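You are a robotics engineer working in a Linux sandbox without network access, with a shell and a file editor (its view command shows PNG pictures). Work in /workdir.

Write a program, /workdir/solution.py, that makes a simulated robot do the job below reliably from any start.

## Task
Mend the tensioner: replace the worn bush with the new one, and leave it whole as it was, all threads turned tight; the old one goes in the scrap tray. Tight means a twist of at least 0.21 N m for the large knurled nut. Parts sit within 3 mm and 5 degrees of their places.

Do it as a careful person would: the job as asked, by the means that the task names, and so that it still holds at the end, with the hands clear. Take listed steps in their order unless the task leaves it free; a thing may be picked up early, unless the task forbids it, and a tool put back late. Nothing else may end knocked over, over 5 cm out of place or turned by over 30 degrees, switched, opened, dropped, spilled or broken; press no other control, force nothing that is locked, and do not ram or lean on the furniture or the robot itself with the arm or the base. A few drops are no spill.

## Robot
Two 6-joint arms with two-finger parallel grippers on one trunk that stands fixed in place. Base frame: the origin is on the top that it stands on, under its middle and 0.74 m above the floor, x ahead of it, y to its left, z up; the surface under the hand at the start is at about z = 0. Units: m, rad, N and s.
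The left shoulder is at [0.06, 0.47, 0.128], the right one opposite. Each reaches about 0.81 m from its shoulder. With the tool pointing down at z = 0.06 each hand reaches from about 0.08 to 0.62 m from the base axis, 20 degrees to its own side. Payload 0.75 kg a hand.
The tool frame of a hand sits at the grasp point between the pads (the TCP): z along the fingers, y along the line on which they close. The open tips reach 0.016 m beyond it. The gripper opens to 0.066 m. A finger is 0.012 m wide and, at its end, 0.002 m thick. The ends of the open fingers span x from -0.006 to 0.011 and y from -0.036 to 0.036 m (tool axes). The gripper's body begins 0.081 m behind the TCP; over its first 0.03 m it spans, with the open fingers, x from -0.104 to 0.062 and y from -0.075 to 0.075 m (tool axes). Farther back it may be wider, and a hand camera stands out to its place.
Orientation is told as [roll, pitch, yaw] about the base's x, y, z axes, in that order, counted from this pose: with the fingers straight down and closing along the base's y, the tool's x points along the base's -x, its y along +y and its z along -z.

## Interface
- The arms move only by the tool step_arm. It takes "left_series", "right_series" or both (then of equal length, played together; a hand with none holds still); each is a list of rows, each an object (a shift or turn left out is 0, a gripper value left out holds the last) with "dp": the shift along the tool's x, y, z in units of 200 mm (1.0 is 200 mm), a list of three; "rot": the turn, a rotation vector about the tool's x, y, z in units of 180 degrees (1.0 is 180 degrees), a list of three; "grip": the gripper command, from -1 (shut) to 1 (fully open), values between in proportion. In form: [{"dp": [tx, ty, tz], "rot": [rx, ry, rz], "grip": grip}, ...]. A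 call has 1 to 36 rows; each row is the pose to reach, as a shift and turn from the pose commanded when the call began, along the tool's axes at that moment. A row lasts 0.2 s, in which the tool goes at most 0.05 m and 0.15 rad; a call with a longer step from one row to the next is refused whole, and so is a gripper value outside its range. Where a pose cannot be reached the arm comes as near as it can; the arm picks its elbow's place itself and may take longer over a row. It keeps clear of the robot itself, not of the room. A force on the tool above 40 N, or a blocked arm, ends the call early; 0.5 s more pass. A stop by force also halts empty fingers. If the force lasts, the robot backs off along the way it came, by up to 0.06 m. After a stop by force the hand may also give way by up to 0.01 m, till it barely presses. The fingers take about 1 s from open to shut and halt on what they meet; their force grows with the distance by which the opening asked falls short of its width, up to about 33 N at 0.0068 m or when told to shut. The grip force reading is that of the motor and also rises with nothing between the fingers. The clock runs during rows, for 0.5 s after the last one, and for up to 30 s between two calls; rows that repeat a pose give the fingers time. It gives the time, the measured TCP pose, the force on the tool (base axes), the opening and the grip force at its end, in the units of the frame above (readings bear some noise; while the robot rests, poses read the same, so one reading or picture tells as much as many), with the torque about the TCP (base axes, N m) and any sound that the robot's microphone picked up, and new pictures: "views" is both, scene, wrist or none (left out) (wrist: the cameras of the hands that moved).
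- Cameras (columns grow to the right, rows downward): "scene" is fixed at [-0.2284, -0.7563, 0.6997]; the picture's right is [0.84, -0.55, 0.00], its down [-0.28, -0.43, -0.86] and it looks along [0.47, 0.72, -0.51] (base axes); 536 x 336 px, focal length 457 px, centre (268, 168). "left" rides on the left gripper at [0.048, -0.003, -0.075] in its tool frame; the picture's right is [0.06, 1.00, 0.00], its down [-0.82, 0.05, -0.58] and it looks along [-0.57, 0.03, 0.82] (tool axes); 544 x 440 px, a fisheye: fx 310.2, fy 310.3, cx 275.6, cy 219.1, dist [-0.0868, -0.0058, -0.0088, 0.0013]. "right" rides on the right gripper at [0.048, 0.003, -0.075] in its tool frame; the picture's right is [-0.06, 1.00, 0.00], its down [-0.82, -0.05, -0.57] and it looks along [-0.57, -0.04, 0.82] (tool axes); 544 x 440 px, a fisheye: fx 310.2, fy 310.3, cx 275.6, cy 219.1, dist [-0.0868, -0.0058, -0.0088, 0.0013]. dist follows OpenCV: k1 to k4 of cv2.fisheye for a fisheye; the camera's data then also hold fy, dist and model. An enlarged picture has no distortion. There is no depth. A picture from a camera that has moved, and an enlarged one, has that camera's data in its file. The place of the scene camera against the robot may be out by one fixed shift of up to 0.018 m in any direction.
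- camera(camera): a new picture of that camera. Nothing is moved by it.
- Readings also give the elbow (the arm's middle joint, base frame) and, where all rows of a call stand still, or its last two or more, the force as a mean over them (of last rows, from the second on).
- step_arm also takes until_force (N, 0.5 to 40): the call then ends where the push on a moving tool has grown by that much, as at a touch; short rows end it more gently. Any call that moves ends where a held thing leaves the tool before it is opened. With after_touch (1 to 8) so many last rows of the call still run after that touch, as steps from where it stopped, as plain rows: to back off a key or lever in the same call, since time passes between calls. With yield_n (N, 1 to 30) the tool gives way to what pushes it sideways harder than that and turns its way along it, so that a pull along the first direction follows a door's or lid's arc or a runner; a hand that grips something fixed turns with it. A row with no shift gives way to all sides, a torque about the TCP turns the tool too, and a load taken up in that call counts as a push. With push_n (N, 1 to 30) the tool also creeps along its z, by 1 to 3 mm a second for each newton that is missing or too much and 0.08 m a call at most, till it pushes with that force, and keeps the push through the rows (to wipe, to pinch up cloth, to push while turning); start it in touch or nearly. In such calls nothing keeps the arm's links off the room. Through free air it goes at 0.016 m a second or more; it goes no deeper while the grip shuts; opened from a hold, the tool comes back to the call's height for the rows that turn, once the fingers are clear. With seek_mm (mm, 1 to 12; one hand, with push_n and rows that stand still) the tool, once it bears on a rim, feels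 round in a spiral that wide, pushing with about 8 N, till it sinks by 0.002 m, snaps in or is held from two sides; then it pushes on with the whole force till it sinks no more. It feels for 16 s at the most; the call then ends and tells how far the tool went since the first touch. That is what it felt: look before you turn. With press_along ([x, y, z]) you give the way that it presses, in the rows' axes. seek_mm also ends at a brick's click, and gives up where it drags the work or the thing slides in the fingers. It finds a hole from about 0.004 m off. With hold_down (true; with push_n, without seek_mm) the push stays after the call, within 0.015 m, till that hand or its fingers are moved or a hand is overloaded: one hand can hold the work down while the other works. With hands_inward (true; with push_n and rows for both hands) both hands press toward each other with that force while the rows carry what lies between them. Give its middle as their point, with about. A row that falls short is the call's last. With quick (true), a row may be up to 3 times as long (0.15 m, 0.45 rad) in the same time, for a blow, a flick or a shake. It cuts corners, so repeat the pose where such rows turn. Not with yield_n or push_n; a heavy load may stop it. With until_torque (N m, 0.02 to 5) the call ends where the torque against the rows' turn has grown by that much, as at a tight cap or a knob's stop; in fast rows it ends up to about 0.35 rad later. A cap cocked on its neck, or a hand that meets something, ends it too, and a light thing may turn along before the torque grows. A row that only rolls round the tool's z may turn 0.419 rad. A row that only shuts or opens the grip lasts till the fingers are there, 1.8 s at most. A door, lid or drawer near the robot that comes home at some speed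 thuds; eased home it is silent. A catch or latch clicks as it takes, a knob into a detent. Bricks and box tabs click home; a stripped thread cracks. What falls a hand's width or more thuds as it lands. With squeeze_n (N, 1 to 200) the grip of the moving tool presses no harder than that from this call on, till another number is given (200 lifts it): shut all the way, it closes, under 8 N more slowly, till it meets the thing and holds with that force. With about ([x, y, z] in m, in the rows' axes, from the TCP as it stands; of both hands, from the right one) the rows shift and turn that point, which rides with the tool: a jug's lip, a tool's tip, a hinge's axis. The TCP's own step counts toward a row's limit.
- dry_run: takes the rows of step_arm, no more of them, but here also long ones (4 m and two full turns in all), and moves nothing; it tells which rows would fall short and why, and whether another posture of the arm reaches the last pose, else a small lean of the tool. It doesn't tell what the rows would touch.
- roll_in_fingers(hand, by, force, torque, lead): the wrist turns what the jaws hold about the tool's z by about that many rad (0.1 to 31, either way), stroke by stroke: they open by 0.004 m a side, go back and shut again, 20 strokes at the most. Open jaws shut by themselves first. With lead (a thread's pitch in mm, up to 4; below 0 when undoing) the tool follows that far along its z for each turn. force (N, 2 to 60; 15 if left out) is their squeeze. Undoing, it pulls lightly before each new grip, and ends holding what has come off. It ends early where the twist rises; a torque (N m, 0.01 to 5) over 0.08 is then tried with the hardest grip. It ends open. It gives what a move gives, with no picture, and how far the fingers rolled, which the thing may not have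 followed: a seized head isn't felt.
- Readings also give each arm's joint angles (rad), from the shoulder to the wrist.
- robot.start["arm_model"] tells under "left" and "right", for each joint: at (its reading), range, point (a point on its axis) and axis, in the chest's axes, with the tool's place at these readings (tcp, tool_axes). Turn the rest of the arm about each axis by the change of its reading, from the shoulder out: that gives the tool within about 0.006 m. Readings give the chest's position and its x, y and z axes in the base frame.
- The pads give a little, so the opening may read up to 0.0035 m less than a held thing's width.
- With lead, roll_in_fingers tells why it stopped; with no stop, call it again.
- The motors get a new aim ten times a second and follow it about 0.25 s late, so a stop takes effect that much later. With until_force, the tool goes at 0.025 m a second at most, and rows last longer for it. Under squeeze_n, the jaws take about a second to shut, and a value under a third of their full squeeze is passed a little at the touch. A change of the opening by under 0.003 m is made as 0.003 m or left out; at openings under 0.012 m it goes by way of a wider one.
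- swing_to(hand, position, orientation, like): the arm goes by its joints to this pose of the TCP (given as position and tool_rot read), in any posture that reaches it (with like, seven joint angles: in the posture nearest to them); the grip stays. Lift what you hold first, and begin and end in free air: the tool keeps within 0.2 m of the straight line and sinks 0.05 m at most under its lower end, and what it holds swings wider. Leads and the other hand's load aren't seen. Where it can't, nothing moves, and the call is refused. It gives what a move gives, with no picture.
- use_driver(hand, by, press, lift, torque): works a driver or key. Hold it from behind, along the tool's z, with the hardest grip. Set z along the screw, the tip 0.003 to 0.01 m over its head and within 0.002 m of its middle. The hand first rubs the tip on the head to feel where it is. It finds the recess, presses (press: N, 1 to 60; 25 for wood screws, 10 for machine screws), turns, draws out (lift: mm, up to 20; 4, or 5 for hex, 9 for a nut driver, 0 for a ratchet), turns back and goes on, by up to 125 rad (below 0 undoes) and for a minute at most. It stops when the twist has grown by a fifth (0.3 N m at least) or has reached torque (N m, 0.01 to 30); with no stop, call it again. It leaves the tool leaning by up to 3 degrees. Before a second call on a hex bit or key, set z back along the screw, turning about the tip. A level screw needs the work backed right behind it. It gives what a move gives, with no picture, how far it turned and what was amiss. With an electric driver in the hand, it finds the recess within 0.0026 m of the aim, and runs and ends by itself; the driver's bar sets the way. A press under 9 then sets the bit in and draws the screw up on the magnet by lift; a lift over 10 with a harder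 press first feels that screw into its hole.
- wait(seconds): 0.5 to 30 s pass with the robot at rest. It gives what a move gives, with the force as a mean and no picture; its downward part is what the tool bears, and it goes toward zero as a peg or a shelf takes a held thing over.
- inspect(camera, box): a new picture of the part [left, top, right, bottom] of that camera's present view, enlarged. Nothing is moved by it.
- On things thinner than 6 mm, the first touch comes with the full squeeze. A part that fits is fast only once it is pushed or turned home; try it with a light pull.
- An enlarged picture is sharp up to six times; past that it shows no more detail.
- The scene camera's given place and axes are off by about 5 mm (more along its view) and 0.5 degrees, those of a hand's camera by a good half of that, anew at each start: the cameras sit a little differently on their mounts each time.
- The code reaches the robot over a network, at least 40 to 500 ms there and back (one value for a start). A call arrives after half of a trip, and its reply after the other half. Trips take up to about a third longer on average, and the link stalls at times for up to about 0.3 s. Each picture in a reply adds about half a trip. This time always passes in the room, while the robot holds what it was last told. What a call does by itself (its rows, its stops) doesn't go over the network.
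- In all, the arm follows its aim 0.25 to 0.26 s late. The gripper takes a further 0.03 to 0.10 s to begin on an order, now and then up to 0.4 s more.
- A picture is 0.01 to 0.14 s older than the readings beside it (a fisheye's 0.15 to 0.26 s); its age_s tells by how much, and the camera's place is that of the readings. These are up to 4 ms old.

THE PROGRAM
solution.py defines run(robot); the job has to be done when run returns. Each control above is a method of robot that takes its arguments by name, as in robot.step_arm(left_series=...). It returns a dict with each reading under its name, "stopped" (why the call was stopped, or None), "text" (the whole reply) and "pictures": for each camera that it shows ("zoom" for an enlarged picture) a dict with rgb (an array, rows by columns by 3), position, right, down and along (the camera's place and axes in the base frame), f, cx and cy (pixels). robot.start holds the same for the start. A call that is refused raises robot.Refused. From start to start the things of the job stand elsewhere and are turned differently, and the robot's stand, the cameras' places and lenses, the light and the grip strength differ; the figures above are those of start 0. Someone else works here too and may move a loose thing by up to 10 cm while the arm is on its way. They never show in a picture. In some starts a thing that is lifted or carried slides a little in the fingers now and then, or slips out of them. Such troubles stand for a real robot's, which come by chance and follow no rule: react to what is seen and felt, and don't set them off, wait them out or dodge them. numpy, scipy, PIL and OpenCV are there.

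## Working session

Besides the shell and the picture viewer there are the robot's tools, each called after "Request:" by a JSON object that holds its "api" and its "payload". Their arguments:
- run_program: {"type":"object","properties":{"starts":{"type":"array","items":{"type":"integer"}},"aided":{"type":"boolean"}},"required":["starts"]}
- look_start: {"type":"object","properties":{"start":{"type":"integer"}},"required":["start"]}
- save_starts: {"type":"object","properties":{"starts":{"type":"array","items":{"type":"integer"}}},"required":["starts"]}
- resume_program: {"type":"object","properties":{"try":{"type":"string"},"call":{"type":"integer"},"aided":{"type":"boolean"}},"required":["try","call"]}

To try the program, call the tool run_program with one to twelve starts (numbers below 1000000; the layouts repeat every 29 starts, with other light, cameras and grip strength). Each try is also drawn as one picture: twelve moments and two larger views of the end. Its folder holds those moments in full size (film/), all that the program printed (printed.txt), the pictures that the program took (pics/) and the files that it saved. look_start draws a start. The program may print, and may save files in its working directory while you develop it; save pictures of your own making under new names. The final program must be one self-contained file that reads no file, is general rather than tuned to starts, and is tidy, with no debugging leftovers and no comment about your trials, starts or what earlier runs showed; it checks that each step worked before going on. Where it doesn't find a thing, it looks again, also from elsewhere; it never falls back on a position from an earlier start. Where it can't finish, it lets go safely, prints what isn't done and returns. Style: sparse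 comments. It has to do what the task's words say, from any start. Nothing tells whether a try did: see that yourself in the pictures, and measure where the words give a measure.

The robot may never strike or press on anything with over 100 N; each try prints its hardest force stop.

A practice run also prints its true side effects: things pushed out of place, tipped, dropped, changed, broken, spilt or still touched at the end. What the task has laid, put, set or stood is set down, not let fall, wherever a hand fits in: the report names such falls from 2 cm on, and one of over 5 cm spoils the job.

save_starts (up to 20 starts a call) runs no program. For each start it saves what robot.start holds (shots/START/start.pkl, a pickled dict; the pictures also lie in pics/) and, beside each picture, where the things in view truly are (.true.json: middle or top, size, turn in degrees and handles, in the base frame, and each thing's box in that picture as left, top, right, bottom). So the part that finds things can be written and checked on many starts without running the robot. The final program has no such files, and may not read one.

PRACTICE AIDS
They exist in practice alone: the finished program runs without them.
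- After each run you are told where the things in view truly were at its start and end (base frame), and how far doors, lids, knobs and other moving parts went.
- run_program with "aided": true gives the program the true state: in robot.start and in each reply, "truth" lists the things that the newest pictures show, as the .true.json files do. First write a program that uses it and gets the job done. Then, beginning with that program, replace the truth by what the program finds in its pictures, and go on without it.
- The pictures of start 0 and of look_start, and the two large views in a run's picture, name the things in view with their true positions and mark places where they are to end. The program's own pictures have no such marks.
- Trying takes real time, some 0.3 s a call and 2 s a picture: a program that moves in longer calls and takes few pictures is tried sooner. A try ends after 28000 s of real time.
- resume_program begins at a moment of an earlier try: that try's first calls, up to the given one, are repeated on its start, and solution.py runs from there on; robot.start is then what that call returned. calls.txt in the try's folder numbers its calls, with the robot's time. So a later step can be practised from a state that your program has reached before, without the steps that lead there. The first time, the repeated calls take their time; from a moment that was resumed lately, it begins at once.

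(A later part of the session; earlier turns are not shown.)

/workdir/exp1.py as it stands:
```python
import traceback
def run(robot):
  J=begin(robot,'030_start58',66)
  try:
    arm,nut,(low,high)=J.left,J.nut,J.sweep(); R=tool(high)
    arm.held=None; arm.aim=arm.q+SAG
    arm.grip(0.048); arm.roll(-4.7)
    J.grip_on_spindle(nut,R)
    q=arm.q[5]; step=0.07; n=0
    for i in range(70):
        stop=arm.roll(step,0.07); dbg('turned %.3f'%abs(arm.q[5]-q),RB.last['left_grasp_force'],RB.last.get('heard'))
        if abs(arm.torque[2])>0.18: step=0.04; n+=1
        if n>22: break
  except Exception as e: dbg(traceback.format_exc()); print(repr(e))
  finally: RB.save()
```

```bash
cd /workdir; ls; wc -l src/*.py devrun.py exp1.py; cat mk.sh
```

```text
an1.py
an10.py
an11.py
an12.py
an2.py
an3.py
an4.py
an5.py
an6.py
an7.py
an8.py
an9.py
armlib.py
dev.py
devlib.py
devrun.py
exp.py
exp1.py
explib.py
geo0.py
kin.py
mk.sh
mont.py
ov.py
pics
plot.py
poses.pkl
runs
shots
solution.py
src
src_old
start0
t1.py
t2.py
t3.py
t4.py
t5.py
t6.py
t7.py
t8.py
tfit.py
tru.py
vis.py
   73 src/a_base.py
   83 src/b_shapes.py
  206 src/c_view.py
   57 src/d_hand.py
  200 src/e_arm.py
  328 src/f_bench.py
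  251 src/g_job.py
   67 devrun.py
   15 exp1.py
 1280 total
#!/bin/bash
cat src/*.py devrun.py ${1:-exp1.py} > solution.py
```

```bash
cd /workdir; cat src/a_base.py src/b_shapes.py src/c_view.py
```

```text
"""Replace the tensioner's worn bush with the new one and put the worn one in the scrap tray."""
import cv2
import numpy as np
from scipy.spatial.transform import Rotation

MM = 1e-3
UP = np.array([0.0, 0.0, 1.0])
EYE = np.eye(3)


class Failed(Exception):
    pass


class Dropped(Exception):
    def __init__(self, arm):
        self.arm = arm


def expect(fine, complaint):
    if not fine:
        raise Failed(complaint)


def turn(w):
    return Rotation.from_rotvec(w).as_matrix()


def turn_of(R):
    return Rotation.from_matrix(R).as_rotvec()


def ortho(M):
    u, _, v = np.linalg.svd(M)
    return u @ v


def norm(v):
    return np.linalg.norm(v, axis=-1)


def unit(v):
    return v / (norm(v)[..., None] + 1e-12)


def flat(angle):
    return np.array([np.cos(angle), np.sin(angle), 0.0])


def bearing(v):
    return np.arctan2(v[1], v[0])


def wrap(angle):
    return (angle + np.pi) % (2 * np.pi) - np.pi


def grid(span, step, heights=(0,)):
    g = np.arange(-span, span + step / 2, step)
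    return np.stack(np.meshgrid(g, g, heights), -1).reshape(-1, 3)


def upright(axis):
    """The least turn that stands this axis up."""
    w = np.cross(axis, UP)
    return turn(unit(w) * np.arctan2(norm(w), axis[2]))


def tool(heading, tilt=0.0):
    """Tool axes with the fingers down, raised by tilt toward heading, and closing level across it."""
    return turn(UP * heading) @ turn([0, -tilt, 0]) @ np.diag([-1.0, 1.0, -1.0])


# ---------------------------------------------------------------- shapes

class Shape:
    """Round pieces (radius, foot, top, chamfer, bore radius, y) in mm along z, on a plate if given.

    With slant the whole is tipped toward x and rests on z = 0, its first piece's middle over the origin.
    """

    def __init__(self, *pieces, plate=None, slant=0.0):
        self.pieces = np.array([p + (0,) * (6 - len(p)) for p in pieces], float) * MM
        self.plate, self.R = plate, turn([0, slant, 0])
        r, foot, top = self.pieces[:, :3].T
        middles, half = np.outer((foot + top) / 2, self.R[:, 2]), (top - foot) / 2
        sunk = half * abs(np.cos(slant)) + r * np.sin(slant) - middles[:, 2]
        self.shift = np.array([-middles[0, 0], 0, sunk.max() if slant else 0])
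        self.middles, self.sizes = middles + self.shift, np.hypot(r, half)

    def edges(self, eye):
        """Points and tangents of the edges seen from eye, with the number of their piece (plate: -1)."""
        eye, out = self.R.T @ (eye - self.shift), []

        def add(P, T, k):
            out.append((P, np.broadcast_to(T, P.shape), np.full(len(P), k)))

        for k, (r, foot, top, ch, bore, y) in enumerate(self.pieces):
            mid = np.array([0, y, 0])
            to = eye - mid
            a = bearing(to) + np.linspace(0, 2 * np.pi, int(18 + r / MM * 1.6), endpoint=False)
            outward, along = np.c_[np.cos(a), np.sin(a), 0 * a], np.c_[-np.sin(a), np.cos(a), 0 * a]
            toward = outward @ to
            for end, way in ((top, 1), (foot, -1)):
                shown = np.full(len(a), (eye[2] - end) * way > 0)
                rings = [(r, end - way * ch, shown | (toward > r)), (r - ch, end, shown | (toward > r) & (way > 0))]
                if bore:
                    rings += [(bore + ch, end, shown), (bore, end - way * ch, shown & (toward < bore))]
                for radius, z, seen in rings:
                    add(mid + outward[seen] * radius + UP * z, along[seen], k)
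            if norm(to[:2]) > 1.3 * r:
                for side in (-1, 1):
                    z = np.arange(foot + 2 * MM, top - 1.9 * MM, 2.5 * MM)
                    add(mid + r * flat(bearing(to) + side * np.arccos(r / norm(to[:2]))) + np.outer(z, UP), UP, k)
        if self.plate:
            half = np.array(self.plate) * MM
            for axis, side in ((0, -1), (0, 1), (1, -1), (1, 1)):
                s = np.arange(-half[1 - axis] + 4 * MM, half[1 - axis] - 3 * MM, 2.5 * MM)
                z = 0 if eye[axis] * side > half[axis] else half[2]
                add(np.outer(s, EYE[1 - axis]) + EYE[axis] * side * half[axis] + UP * z, EYE[1 - axis], -1)
        P, T, K = (np.concatenate(x) for x in zip(*out))
        seen = ~self.hides(P, eye, K)
        return P[seen] @ self.R.T + self.shift, T[seen] @ self.R.T, K[seen]

    def hides(self, P, eye, K=-1):
        hidden, D = np.zeros(len(P), bool), eye - P
        dz = np.where(abs(D[:, 2]) < 1e-6, 1e-6, D[:, 2])
        for k, (r, foot, top, ch, bore, y) in enumerate(self.pieces):
            Q = P[:, :2] - [0, y]
            t0, t1 = np.sort([(foot + ch / 2 - P[:, 2]) / dz, (top - ch / 2 - P[:, 2]) / dz], axis=0)
            t0, t1 = np.maximum(t0, 0), np.minimum(t1, 1)
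            t = np.clip(-(Q * D[:, :2]).sum(1) / (D[:, :2] ** 2 + 1e-12).sum(1), t0, t1)
            in_bore = (K == k) & (norm(Q) < bore + ch / 2)
            hidden |= (t1 > t0) & (norm(Q + t[:, None] * D[:, :2]) < r - ch / 2) & ~in_bore
        return hidden


PLATE = (35, 60, 11.5)
BOLTS = [(5, 11.5, 17, 0.6, 2.2, y) for y in (-48, 48)]
SPINDLE = [(5, 59, 87, 1), (8, 24, 60, 1)]
PULLEY = [(29, 44, 50, 0.8, 11), (29, 24, 30, 0.8), (20, 30, 44, 0.8)]
BUSH = [(16, 24, 33, 0.8, 8.25), (11, 0, 24.5, 0.8, 8.25)]
COLLAR, NUT = [(15, 0, 10, 0.8, 5.5)], [(16, 0, 14, 1, 5)]
LYING, HEADLONG = np.radians(78), np.pi


def raised(pieces, level):
    return [(r, foot + level / MM, top + level / MM, *rest) for r, foot, top, *rest in pieces]


def tensioner(stack):
    """The tensioner with these parts on its spindle."""
    parts = [piece for part in stack for piece in raised(part.pieces, part.level)]
    return Shape(*SPINDLE, *BOLTS, *PULLEY, *parts, plate=PLATE)


# ---------------------------------------------------------------- pictures

BENCH = grid(0.2, 0.01) + [0.15, 0, 0]


class View:
    """A picture with its camera, whose place and lean may be corrected; covers tells what the hand hides."""

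    def __init__(self, picture, place=None, lean=EYE, covers=None):
        self.rgb = picture['rgb']
        self.p = np.array(picture['position'], float) if place is None else place
        self.R = lean @ ortho(np.column_stack([picture['right'], picture['down'], picture['along']]))
        self.f = np.array([picture['f'], picture.get('fy', picture['f'])])
        self.c = np.array([picture['cx'], picture['cy']]) - 0.5
        self.dist = picture.get('dist')
        self.size = np.array(self.rgb.shape[1::-1])
        self.covers = covers
        self.log = np.log(cv2.GaussianBlur(self.rgb.astype('f4'), (0, 0), 0.9) + 8)
        self.tint = None

    def balance(self, table):
        """Tell colours against the table's, which is measured here if not given, and return that."""
        soft = cv2.GaussianBlur(self.log, (0, 0), 0.8)
        tint = np.dstack([soft[..., :2] - soft[..., 1:], soft.mean(2)])
        if table is None:
            table = np.median(self.sample(self.project(BENCH[self.shows(BENCH)]), tint), 0)
        some = tint[::4, ::4].reshape(-1, 3)
        alike = some[(norm(some[:, :2] - table[:2]) < 0.05) & (some[:, 2] > table[2] - 0.9)]
        self.tint = tint - (np.median(alike, 0) if len(alike) > 0.1 * len(some) else table)
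        return table

    def colour(self, name):
        """From -1 to 1, how surely each pixel has this colour."""
        red, yellow, light = np.moveaxis(self.tint, 2, 0)
        dark = np.maximum(-light, 0)
        shade = np.clip(2.6 * red + 3.6 * yellow, 0, dark + 0.1)
        table = np.minimum(0.065 - np.hypot(red - 0.13 * shade, yellow - 0.18 * shade), (1.05 - dark) / 4)
        tray = np.minimum(red - 0.2, 0.15 - yellow)
        brass = np.minimum(yellow - 0.12 * dark - 0.14, 0.4 - red)
        dull = -np.max([table, tray, brass], 0)
        margin = {'table': table, 'green': -red - 0.09, 'red': tray, 'brass': brass,
                  'brown': np.minimum(dull, red + 0.02), 'grey': np.minimum(dull, 0.05 - red)}[name]
        return np.clip(margin / 0.03, -1, 1).astype('f4')

    def plan(self, name, G):
        """That colour at the points of a square grid; 0 where they are out of sight."""
        side = int(np.sqrt(len(G)))
        return (self.sample(self.project(G), self.colour(name)) * self.shows(G)).reshape(side, side)

    def search(self, name, half, near, span, cell=2 * MM, where=None):
        """Up to three (score, place, yaw) of a level ring or oblong of this colour and half size on bare table."""
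        G, K = grid(span + 1.4 * max(half), cell) + near, grid(round(1.5 * max(half) / cell + 9) * cell, cell)
        inside, around, side = self.plan(name, G), self.plan('table', G), int(np.sqrt(len(K)))
        yaws, scores = np.radians(np.arange(-90, 90, 6) if len(half) == 2 else [0]), []
        for yaw in yaws:
            rim = (abs(K @ turn(UP * yaw))[:, :2] - half).max(1) if len(half) == 2 else norm(K) - half
            core, ring = (rim < -1.5 * MM) & (rim > -0.45 * max(half)), (rim > 5 * MM) & (rim < 15 * MM)
            scores.append(sum(cv2.filter2D(image, -1, (on * weight / on.sum()).reshape(side, side)).ravel()
                              for image, on, weight in ((inside, core, 0.6), (around, ring, 0.4))))
        score, found = np.where((norm(G - near) < span) & (where(G) if where else True), np.max(scores, 0), -1), []
        for _ in range(3):
            i = score.argmax()
            found.append((score[i], G[i], yaws[np.argmax([s[i] for s in scores])]))
            score[norm(G - G[i]) < 1.5 * max(half)] = -1
        return found

    def project(self, P):
        C = (P - self.p) @ self.R
        if self.dist is None:
            return C[..., :2] / np.maximum(C[..., 2:], 1e-4) * self.f + self.c
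        r = norm(C[..., :2])[..., None] + 1e-12
        t = np.minimum(np.arctan2(r, C[..., 2:]), 1.4)
        return C[..., :2] / r * t * np.polyval([*self.dist[::-1], 1], t * t) * self.f + self.c

    def shows(self, P):
        uv = self.project(P)
        ok = ((uv > 3) & (uv < self.size - 4)).all(-1)
        if self.dist is not None:
            ok &= norm(uv - self.c) < 0.92 * self.f[0]
        return ok & ~self.covers(P - self.p) if self.covers else ok

    def sample(self, uv, image=None):
        image = self.log if image is None else image
        n = uv.size // 2
        rows = np.resize(uv.astype('f4'), (-(-n // 1024), 1024, 2))
        out = cv2.remap(image, rows, None, cv2.INTER_LINEAR, borderMode=cv2.BORDER_REPLICATE)
        return out.reshape((-1,) + image.shape[2:])[:n].reshape(uv.shape[:-1] + image.shape[2:])

    def scale(self, p):
        return self.f[0] / norm(p - self.p)

    def outline(self, shape, R, p, only=None):
        """The shape's visible edge points at this pose, their pixels and their normals there."""
        P, T, K = shape.edges(R.T @ (self.p - p))
        W = P @ R.T + p
        ok = self.shows(W) & (True if only is None else only(K))
        P, W, T, K = P[ok], W[ok], T[ok], K[ok]
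        uv = self.project(W)
        d = unit(self.project(W + T @ R.T * 1e-5) - uv)
        return P, K, uv, np.c_[d[:, 1], -d[:, 0]]

    def strength(self, uv, n, gap, image=None):
        g = norm(self.sample(uv + gap * n, image) - self.sample(uv - gap * n, image))
        return g * g / (g * g + 0.15 ** 2)

    def slide(self, shape, R, p, shifts, step, only=None):
        """For each shift, how well the shape then lies on the picture's edges."""
        P, _, uv, n = self.outline(shape, R, p, only)
        if len(P) < 12:
            return np.zeros(len(shifts))
        every = len(P) // 120 + 1
        W, n = (P @ R.T + p)[::every] + shifts[:, None], n[::every]
        blur = max(0.5, 0.4 * step * self.scale(p))
        image, uv, gap = cv2.GaussianBlur(self.log, (0, 0), blur), self.project(W), 1 + blur
        s = self.strength(uv, n, gap, image) - self.strength(uv, n[:, ::-1] * [1, -1], gap, image)
        return (s * self.shows(W)).mean(1)

    def across(self, p, span, step, depths=(0,)):
        """Shifts of p across the line of sight, at these depths along it."""
        z = unit(p - self.p)
        x = unit(np.cross(self.R[:, 1], z))
        return grid(span, step, depths) @ np.array([x, np.cross(z, x), z])

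    def crossings(self, uv, n, reach):
        """Offsets along n and strengths of the four clearest edges near each point."""
        k = np.arange(-np.ceil(reach) - 2, np.ceil(reach) + 2.1)
        line = uv[:, None] + k[:, None] * n[:, None]
        t = n[:, None, ::-1] * [1.5, -1.5]
        profile = (self.sample(line - t) + self.sample(line) + self.sample(line + t)) / 3
        g = norm(profile[:, 2:] - profile[:, :-2])
        a, b, c = g[:, :-2], g[:, 1:-1], g[:, 2:]
        off = k[2:-2] + 0.5 * (a - c) / np.minimum(a - 2 * b + c, -1e-6)
        peak = np.where((b >= a) & (b > c), b * b / (b * b + 0.1 ** 2), 0)
        best = np.argsort(-peak, 1)[:, :4]
        return np.take_along_axis(off, best, 1), np.take_along_axis(peak, best, 1)

    def fit(self, shape, R, p, reaches, prior, only=None):
        """Pull the shape onto the picture's edges. prior: rotation, place and their six spreads in its axes."""
        R0, p0, spread = prior
        axes = np.kron(np.eye(2), R0)
        stiff = axes @ np.diag(1 / np.square(spread)) @ axes.T
        score = 0.0
        for reach in reaches:
            P, _, uv, n = self.outline(shape, R, p, only)
            if len(P) < 12:
                return R, p, 0.0
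            px = MM * self.scale(p)
            off, peak = self.crossings(uv, n, max(3, reach * px))
            Q = P @ R.T
            J = np.column_stack([((self.project(Q + p + 1e-6 * a) - uv) * n).sum(1) * 1e6 for a in EYE])
            J = np.hstack([J, np.cross(Q, J)])
            x, pull = np.zeros(6), np.r_[p0 - p, turn_of(R0 @ R.T)]
            for sigma in np.maximum(np.geomspace(0.5, 0.2, 6) * reach * px, 0.8):
                e = off - (J @ x)[:, None]
                w = peak * np.exp(-0.5 * (e / sigma) ** 2)
                score = w.max(1).mean()
                w = w / (w.sum(1, keepdims=True) + 0.3) / (0.7 * px) ** 2
                x += np.linalg.solve(J.T @ (J * w.sum(1)[:, None]) + stiff, J.T @ (w * e).sum(1) + stiff @ (pull - x))
            R, p = turn(x[3:]) @ R, p + x[:3]
        return R, p, score


def match_hue(view, hue, inside, outside, shifts):
    """For each shift, how well the points inside have the hue and the points outside do not."""
    score = 0.0
    for P, sign in ((inside, 0.5), (outside, -0.5)):
        W = P + shifts[:, None]
        score = score + sign * (view.sample(view.project(W), hue) * view.shows(W)).sum(1) / max(len(P), 1)
    return score


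def fit_tensioner(view, shape, R, p, depth):
    """The tensioner's pose in a hand's picture, from a guess good to some centimetres, and to depth in height."""
    green, G = view.colour('green'), grid(0.075, 0.0075, [0.012])
    rim = np.maximum(abs(G[:, 0]) - 0.035, abs(G[:, 1]) - 0.06)
    R1, p1 = R, p
    for span, step, yaws in ((0.05, 0.005, [0]), (0.008, 0.002, np.radians([-8, -4, 0, 4, 8]))):
        on = (rim < -MM) & ~shape.hides(G, R.T @ (view.p - p1))
        off = ~on & (rim < 0.012) & (abs(rim) > MM)
        D, Rs = grid(span, step) @ R.T, [R @ turn(UP * yaw) for yaw in yaws]
        score = np.array([match_hue(view, green, G[on] @ r.T + p1, G[off] @ r.T + p1, D) for r in Rs])
        i, j = np.unravel_index(score.argmax(), score.shape)
        R1, p1 = Rs[i], p1 + D[j]
    prior = (R, p, [0.03, 0.03, depth, 0.06, 0.06, 0.06])
    R2, p2, _ = view.fit(shape, R1, p1, [6, 4, 2], prior, lambda k: k < 0)
    tries = []
    for Rs, ps in ((R, p), (R1, p1), (R2, p2)):
        D = view.across(ps + UP * 0.05, 0.012, 1.5 * MM, np.linspace(-0.8, 0.8, 5) * depth)
        d = D[np.argmax(view.slide(shape, Rs, ps, D, 1.5 * MM, lambda k: (k >= 0) & (k != 2) & (k != 3)))]
        tries.append((Rs, ps + d))
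    lean = turn(np.cross(R2[:, 2], d) / 0.04)
    tries += [(R, p), (R2, p2), (lean @ R2, p2 + 0.012 * (R2 - lean @ R2)[:, 2])]
    R1, p1, _ = max((view.fit(shape, *t, [4, 2.5, 1.2], prior) for t in tries), key=lambda f: f[2])
    return view.fit(shape, R1, p1, [2, 1, 0.6], prior)


def fit_part(view, shape, R, p, spread):
    """The pose of a loose part, from a guess good to these spreads."""
    prior, tries = (R, p, spread), []
    for depth in np.linspace(-1.5, 1.5, 5) * spread[2]:
        D = view.across(p + R @ shape.middles[0], 7 * MM, MM, [depth])
        start = p + D[np.argmax(view.slide(shape, R, p, D, MM))]
        tries.append(view.fit(shape, R, start, [2, 1.2, 0.7], prior))
    return max(tries, key=lambda f: f[2] - 0.01 * ((f[1] - p) @ R[:, 2] / spread[2]) ** 2)
```

```bash
cd /workdir; cat src/d_hand.py src/e_arm.py
```

```text
# ---------------------------------------------------------------- the hand's own shape

def finger_corners(width):
    """Outer edge, tip and inner edge of the +y finger, in the tool frame."""
    return np.array([[11.9, 11.3, -4], [8.5, 0, 16], [-1.8, 0, 16], [-10.1, 0, -34]]) * MM + [0, width / 2, 0]


def hand_cover(R, camera, width, balls=()):
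    """Tells which sight lines (base axes) from the camera's place in the tool meet a finger or a held ball."""
    walls = []
    for side in (-1, 1):
        V = finger_corners(width) * [1, side, 1] - camera
        N = unit(np.cross(V[:-1], V[1:]))
        walls.append(N * np.sign(N @ V.mean(0))[:, None] @ R.T)

    def covers(D):
        D = unit(D)
        hidden = (D @ walls[0].T > -0.012).all(-1) | (D @ walls[1].T > -0.012).all(-1) | (D @ R[:, 2] < 0.4)
        for ball in balls:
            hidden |= norm(np.cross(D, R @ (ball[:3] - camera))) < ball[3] + MM
        return hidden
    return covers


def camera_shift(view, R, p, width):
    """How far the hand's camera sits off its given place (tool axes), from the fingers' outline."""
    P, T = [], []
    for side in (-1, 1):
        c = finger_corners(width) * [1, side, 1]
        for a, b, t0, t1 in ((c[0], c[1], 0.1, 0.9), (c[1], c[2], 0.15, 0.85), (c[2], c[3], 0.04, 0.5)):
            P += [a + t * (b - a) for t in np.linspace(t0, t1, 12)]
            T += [(b - a) * side] * 12
    W = np.array(P) @ R.T + p
    d = unit(view.project(W + np.array(T) @ R.T * 1e-3) - view.project(W))
    n = np.c_[d[:, 1], -d[:, 0]]
    grey, best = view.log.mean(2), np.zeros(3)
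    for span, step, gap in ((12, 1, 3), (1.5, 0.25, 1.2), (0.5, 0.1, 1)):
        g = np.arange(-span, span + step / 2, step) * MM
        S = best + np.stack(np.meshgrid(g, g, g), -1).reshape(-1, 3)
        uv = view.project(W - (S @ R.T)[:, None])
        light = np.exp(grey) if step < 1 else grey
        contrast = view.sample(uv - gap * n, light) - view.sample(uv + gap * n, light)
        score = np.tanh(contrast / (60 if step < 1 else 0.6)).mean(1)
        best = S[np.argmax(score)]
    return best


def clearance(p, R, width, balls):
    """The least gap between the hand at this pose and these balls (x, y, z, radius)."""
    w = width / MM / 2
    x0, x1, y, z0, z1 = np.array([(-4, 11, w + 7, -2, 16), (-12, 19, w + 16, -28, -2), (-22, 28, w + 25, -75, -28),
                                  (-25, 30, 75, -108, -75), (36, 62, 12, -90, -65), (-104, 0, 22, -145, -105),
                                  (-35, 35, 35, -220, -108)]).T * MM
    C = ((balls[:, :3] - p) @ R)[:, None]
    return (norm(C - np.clip(C, np.c_[x0, -y, z0], np.c_[x1, y, z1])) - balls[:, 3:]).min()


# ---------------------------------------------------------------- arms

JOINTS = [0, 1, 3, 4, 5, 6]
SLACK = np.array([3, 12, 6, 2, 2, 2]) * 1e-3
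SAG = np.array([0, 12, 4, 0, 4, 0]) * 1e-3
STIFFNESS = np.array([80, 270, 230, 60, 90, 10])
OPEN = 0.066


class Arm:
    """One arm. Joint friction leaves each joint SLACK short of its aim; the moves make up for that.

    lean and shift correct the hand's axes and place as read.
    """

    def __init__(self, robot, side):
        self.robot, self.side, self.sign = robot, side, -1 if side == 'left' else 1
        start = robot.start
        model, chest = start['arm_model'][side], np.array(start['chest position'])
        self.q0 = np.array(model['at'])[JOINTS]
        self.points = np.array(model['point'])[JOINTS] + chest
        self.axes = unit(np.array(model['axis'])[JOINTS])
        self.p0, self.R0 = np.array(model['tcp']) + chest, ortho(np.array(model['tool_axes']).T)
        self.shoulder = self.points[1] * [1, 1, 0]
        self.lean, self.shift, self.held, self.table = EYE, np.zeros(3), None, None
        self.read(start)
        self.aim, self.trust = self.q.copy(), 0.0
        self.lens = View(start['pictures'][side])
        self.mount = self.R.T @ self.lens.R
        self.camera = self.R.T @ (self.lens.p - self.p) + camera_shift(self.lens, self.R, self.p, self.width)

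    def fk(self, q):
        R, t, axes, points = EYE, np.zeros(3), [], []
        for a, p, d in zip(self.axes, self.points, q - self.q0):
            axes.append(R @ a)
            points.append(R @ p + t)
            r = turn(a * d)
            R, t = R @ r, t + R @ (p - r @ p)
        p = R @ self.p0 + t
        J = np.vstack([np.cross(axes, p - np.array(points)).T, np.array(axes).T])
        return p + self.shift, self.lean @ R @ self.R0, J

    def ik(self, p, R, q):
        w = np.array([1, 1, 1, 0.2, 0.2, 0.2])
        for _ in range(40):
            p1, R1, J = self.fk(q)
            J = J * w[:, None]
            d = np.linalg.solve(J.T @ J + 1e-5 * np.eye(6), J.T @ (np.r_[p - p1, turn_of(R @ R1.T)] * w))
            q = q + d * 0.3 / max(0.3, abs(d).max())
            if abs(d).max() < 1e-5:
                break
        return q

    def facing(self, p):
        return bearing(p - self.shoulder)

    def distance(self, p):
        return norm((p - self.shoulder)[..., :2])

    def read(self, reply):
        r = {k[len(self.side) + 1:]: v for k, v in reply.items() if k.startswith(self.side + '_')}
        q = np.array(r['joint angles'])[JOINTS]
        p, R, J = self.fk(q)
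        R_read = self.lean @ Rotation.from_euler('xyz', r['tool_rot']).as_matrix() @ tool(0)
        w = 1 / np.array([0.3, 0.3, 0.3, 1, 1, 1])
        e = np.r_[(r['position'] + self.shift - p) * w[:3], turn_of(R_read @ R.T), np.zeros(6)]
        self.q = q + np.linalg.lstsq(np.vstack([J * w[:, None], np.eye(6) / 0.6]), e, rcond=None)[0]
        self.p, self.R, self.J = self.fk(self.q)
        self.width, self.torque = r['gripper_width'], np.array(r['torque'])

    def correct(self, lean, shift):
        self.lean, self.shift = lean, shift
        self.p, self.R, self.J = self.fk(self.q)

    def play(self, rows, aim, **options):
        """Play rows that end at this joint aim; tells why the arm was stopped, if it was."""
        reply = self.robot.step_arm(**{self.side + '_series': rows}, **options)
        self.read(reply)
        if reply['stopped']:
            self.aim, self.trust = self.q + SAG, 0.0
        else:
            self.aim = aim if abs(aim - self.q).max() < 0.15 else self.ik(*self.fk(aim)[:2], self.q)
        if self.held and self.width < self.held.width - 7 * MM:
            raise Dropped(self)
        return reply['stopped']

    def send(self, aims):
        for i in range(0, len(aims), 36):
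            p0, R0, _ = self.fk(self.aim)
            rows = [{'dp': (R0.T @ self.lean @ (p - p0) / 0.2).tolist(), 'rot': (turn_of(R0.T @ R) / np.pi).tolist()}
                    for p, R, _ in map(self.fk, aims[i:i + 36])]
            stopped = self.play(rows, aims[i:i + 36][-1])
            if stopped:
                return stopped

    def follow(self, path):
        """Go through these joint readings in free air, and learn from what is missed at the end."""
        aims, q, lead = [], self.q, np.clip(self.aim - self.q, -SLACK, SLACK)
        load, way = self.aim - self.q - lead, np.zeros(6)
        for i, q1 in enumerate(path, 1):
            moves = abs(q1 - q) > 2e-4 / len(path)
            way = np.where(moves, np.sign(q1 - q), way)
            lead, q = np.where(moves, way * SLACK, lead), q1
            aims.append(q + lead + load * (1 - i / len(path)))
        stopped = self.send(aims + aims[-1:])
        if not stopped:
            self.aim = self.aim - (q - self.q) * (1 - self.trust) * (way != 0)
            self.trust = 0.5
        return stopped

    def move(self, p, R, step=0.03):
        w = turn_of(R @ self.R.T)
        n = int(max(1, np.ceil(norm(p - self.p) / step), np.ceil(norm(w) / 0.1)))
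        path = [self.q]
        for t in np.arange(1, n + 1) / n:
            path.append(self.ik(self.p + (p - self.p) * t, turn(w * t) @ self.R, path[-1]))
        return self.follow(path[1:])

    def goto(self, p, R=None, tries=1, step=0.03):
        R = self.R if R is None else R
        for left in range(tries, -1, -1):
            if self.move(p, R, step):
                return False
            miss = max(norm((self.p - p) * [1, 1, 0.6]), 0.066 * norm(turn_of(R @ self.R.T)))
            if miss < (0.8 * MM if left > 1 else 3.5 * MM):
                break
        return norm(self.p - p) < 6 * MM

    def posture(self, p, R):
        """Joint readings for this pose, with the elbow up and the wrist not flipped."""
        facing, heading, tilt = self.facing(p), bearing(R[:, 1]) - np.pi / 2, np.arccos(np.clip(-R[2, 2], -1, 1))
        return self.ik(p, R, np.array([self.sign * facing, 0.2, 1.7, 0, 1.2 - 1.4 * tilt,
                                       self.sign * wrap(facing - heading)]))

    def bend(self, p, R):
        """Go to this pose by the joints."""
        q = self.posture(p, R)
        ends = [self.fk(self.q + (q - self.q) * t) for t in np.linspace(0, 1, 9)]
        n = 8 * max(max(norm(a[0] - b[0]) / 0.035, norm(turn_of(a[1] @ b[1].T)) / 0.12) for a, b in zip(ends, ends[1:]))
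        return not self.follow(np.linspace(self.q, q, int(n) + 2)[1:]) and norm(self.p - p) < 0.012

    def roll(self, angle, step=0.4, **options):
        """Turn about the tool's z; more than zero is clockwise as seen from behind the hand."""
        n = int(np.ceil(abs(angle) / step))
        rows = [{'rot': [0, 0, angle * min(i, n) / n / np.pi]} for i in range(1, n + 2)]
        return self.play(rows, self.aim + np.eye(6)[5] * angle * self.sign, **options)

    def grip(self, width, squeeze=200):
        self.play([{'grip': float(np.clip(2 * width / OPEN - 1, -1, 1))}], self.aim, squeeze_n=squeeze)

    def stroke(self, line, R, step, force=0.0, twist=0.0):
        """One step up or down the line with this force. The wrist stays slack, so the work can guide the hand."""
        d = self.ik(self.p + UP * step, self.R, self.q) - self.q
        q = self.ik(np.r_[line[:2], self.p[2]], R, self.q)
        q[3:5] = self.q[3:5]
        aim = q + d + np.sign(d) * [0, 1, 1, 0, 1, 0] * SLACK
        aim += np.r_[self.J[2, :3] * force / STIFFNESS[:3], 0, 0, twist]
        n = int(abs(aim - self.aim).max() / 0.1) + 2
        return self.send(list(np.linspace(self.aim, aim, n + 1)[1:]))

    def drive(self, z, most, step=3 * MM):
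        """Go straight up or down to z, pushing harder while blocked, up to most. Tells whether it got there."""
        line, R, force, way = self.p, self.R, 0.0, np.sign(z - self.p[2])
        for _ in range(60):
            left = (z - self.p[2]) * way
            if left < MM:
                return True
            if self.stroke(line, R, way * min(step, left), way * force):
                return False
            gain = left - (z - self.p[2]) * way
            if gain < 0.5 * min(step, left):
                if force >= most:
                    return False
                force = min(force + max(2.0, most / 8), most)
            elif gain > 1.5 * step:
                force = max(force - 3, 0.0)
        return False

    def press(self, force):
        self.send([self.aim + self.J[:3].T @ force / STIFFNESS * t for t in (0.3, 0.6, 1, 1)])

    def relax(self):
        self.send([(self.aim + self.q) / 2, self.q, self.q])

    def look(self, at=None, radius=0.0, past_load=True):
        """A picture from this hand, enlarged round the place at if one is given."""
        self.lens.R, self.lens.p = self.R @ self.mount, self.p + self.R @ self.camera
        if at is None:
            picture = self.robot.camera(camera=self.side)['pictures'][self.side]
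        else:
            half = np.clip(radius * self.lens.scale(at), 46, 200)
            u, v = np.clip(self.lens.project(at), half, self.lens.size - half)
            box = [int(x) for x in (u - half, v - half, u + half, v + half)]
            picture = self.robot.inspect(camera=self.side, box=box)['pictures']['zoom']
        load = self.held.balls(self.held.axes, self.held.foot) if self.held and past_load else ()
        view = View(picture, self.lens.p, self.lean, hand_cover(self.R, self.camera, self.width, load))
        self.table = view.balance(self.table)
        return view
```

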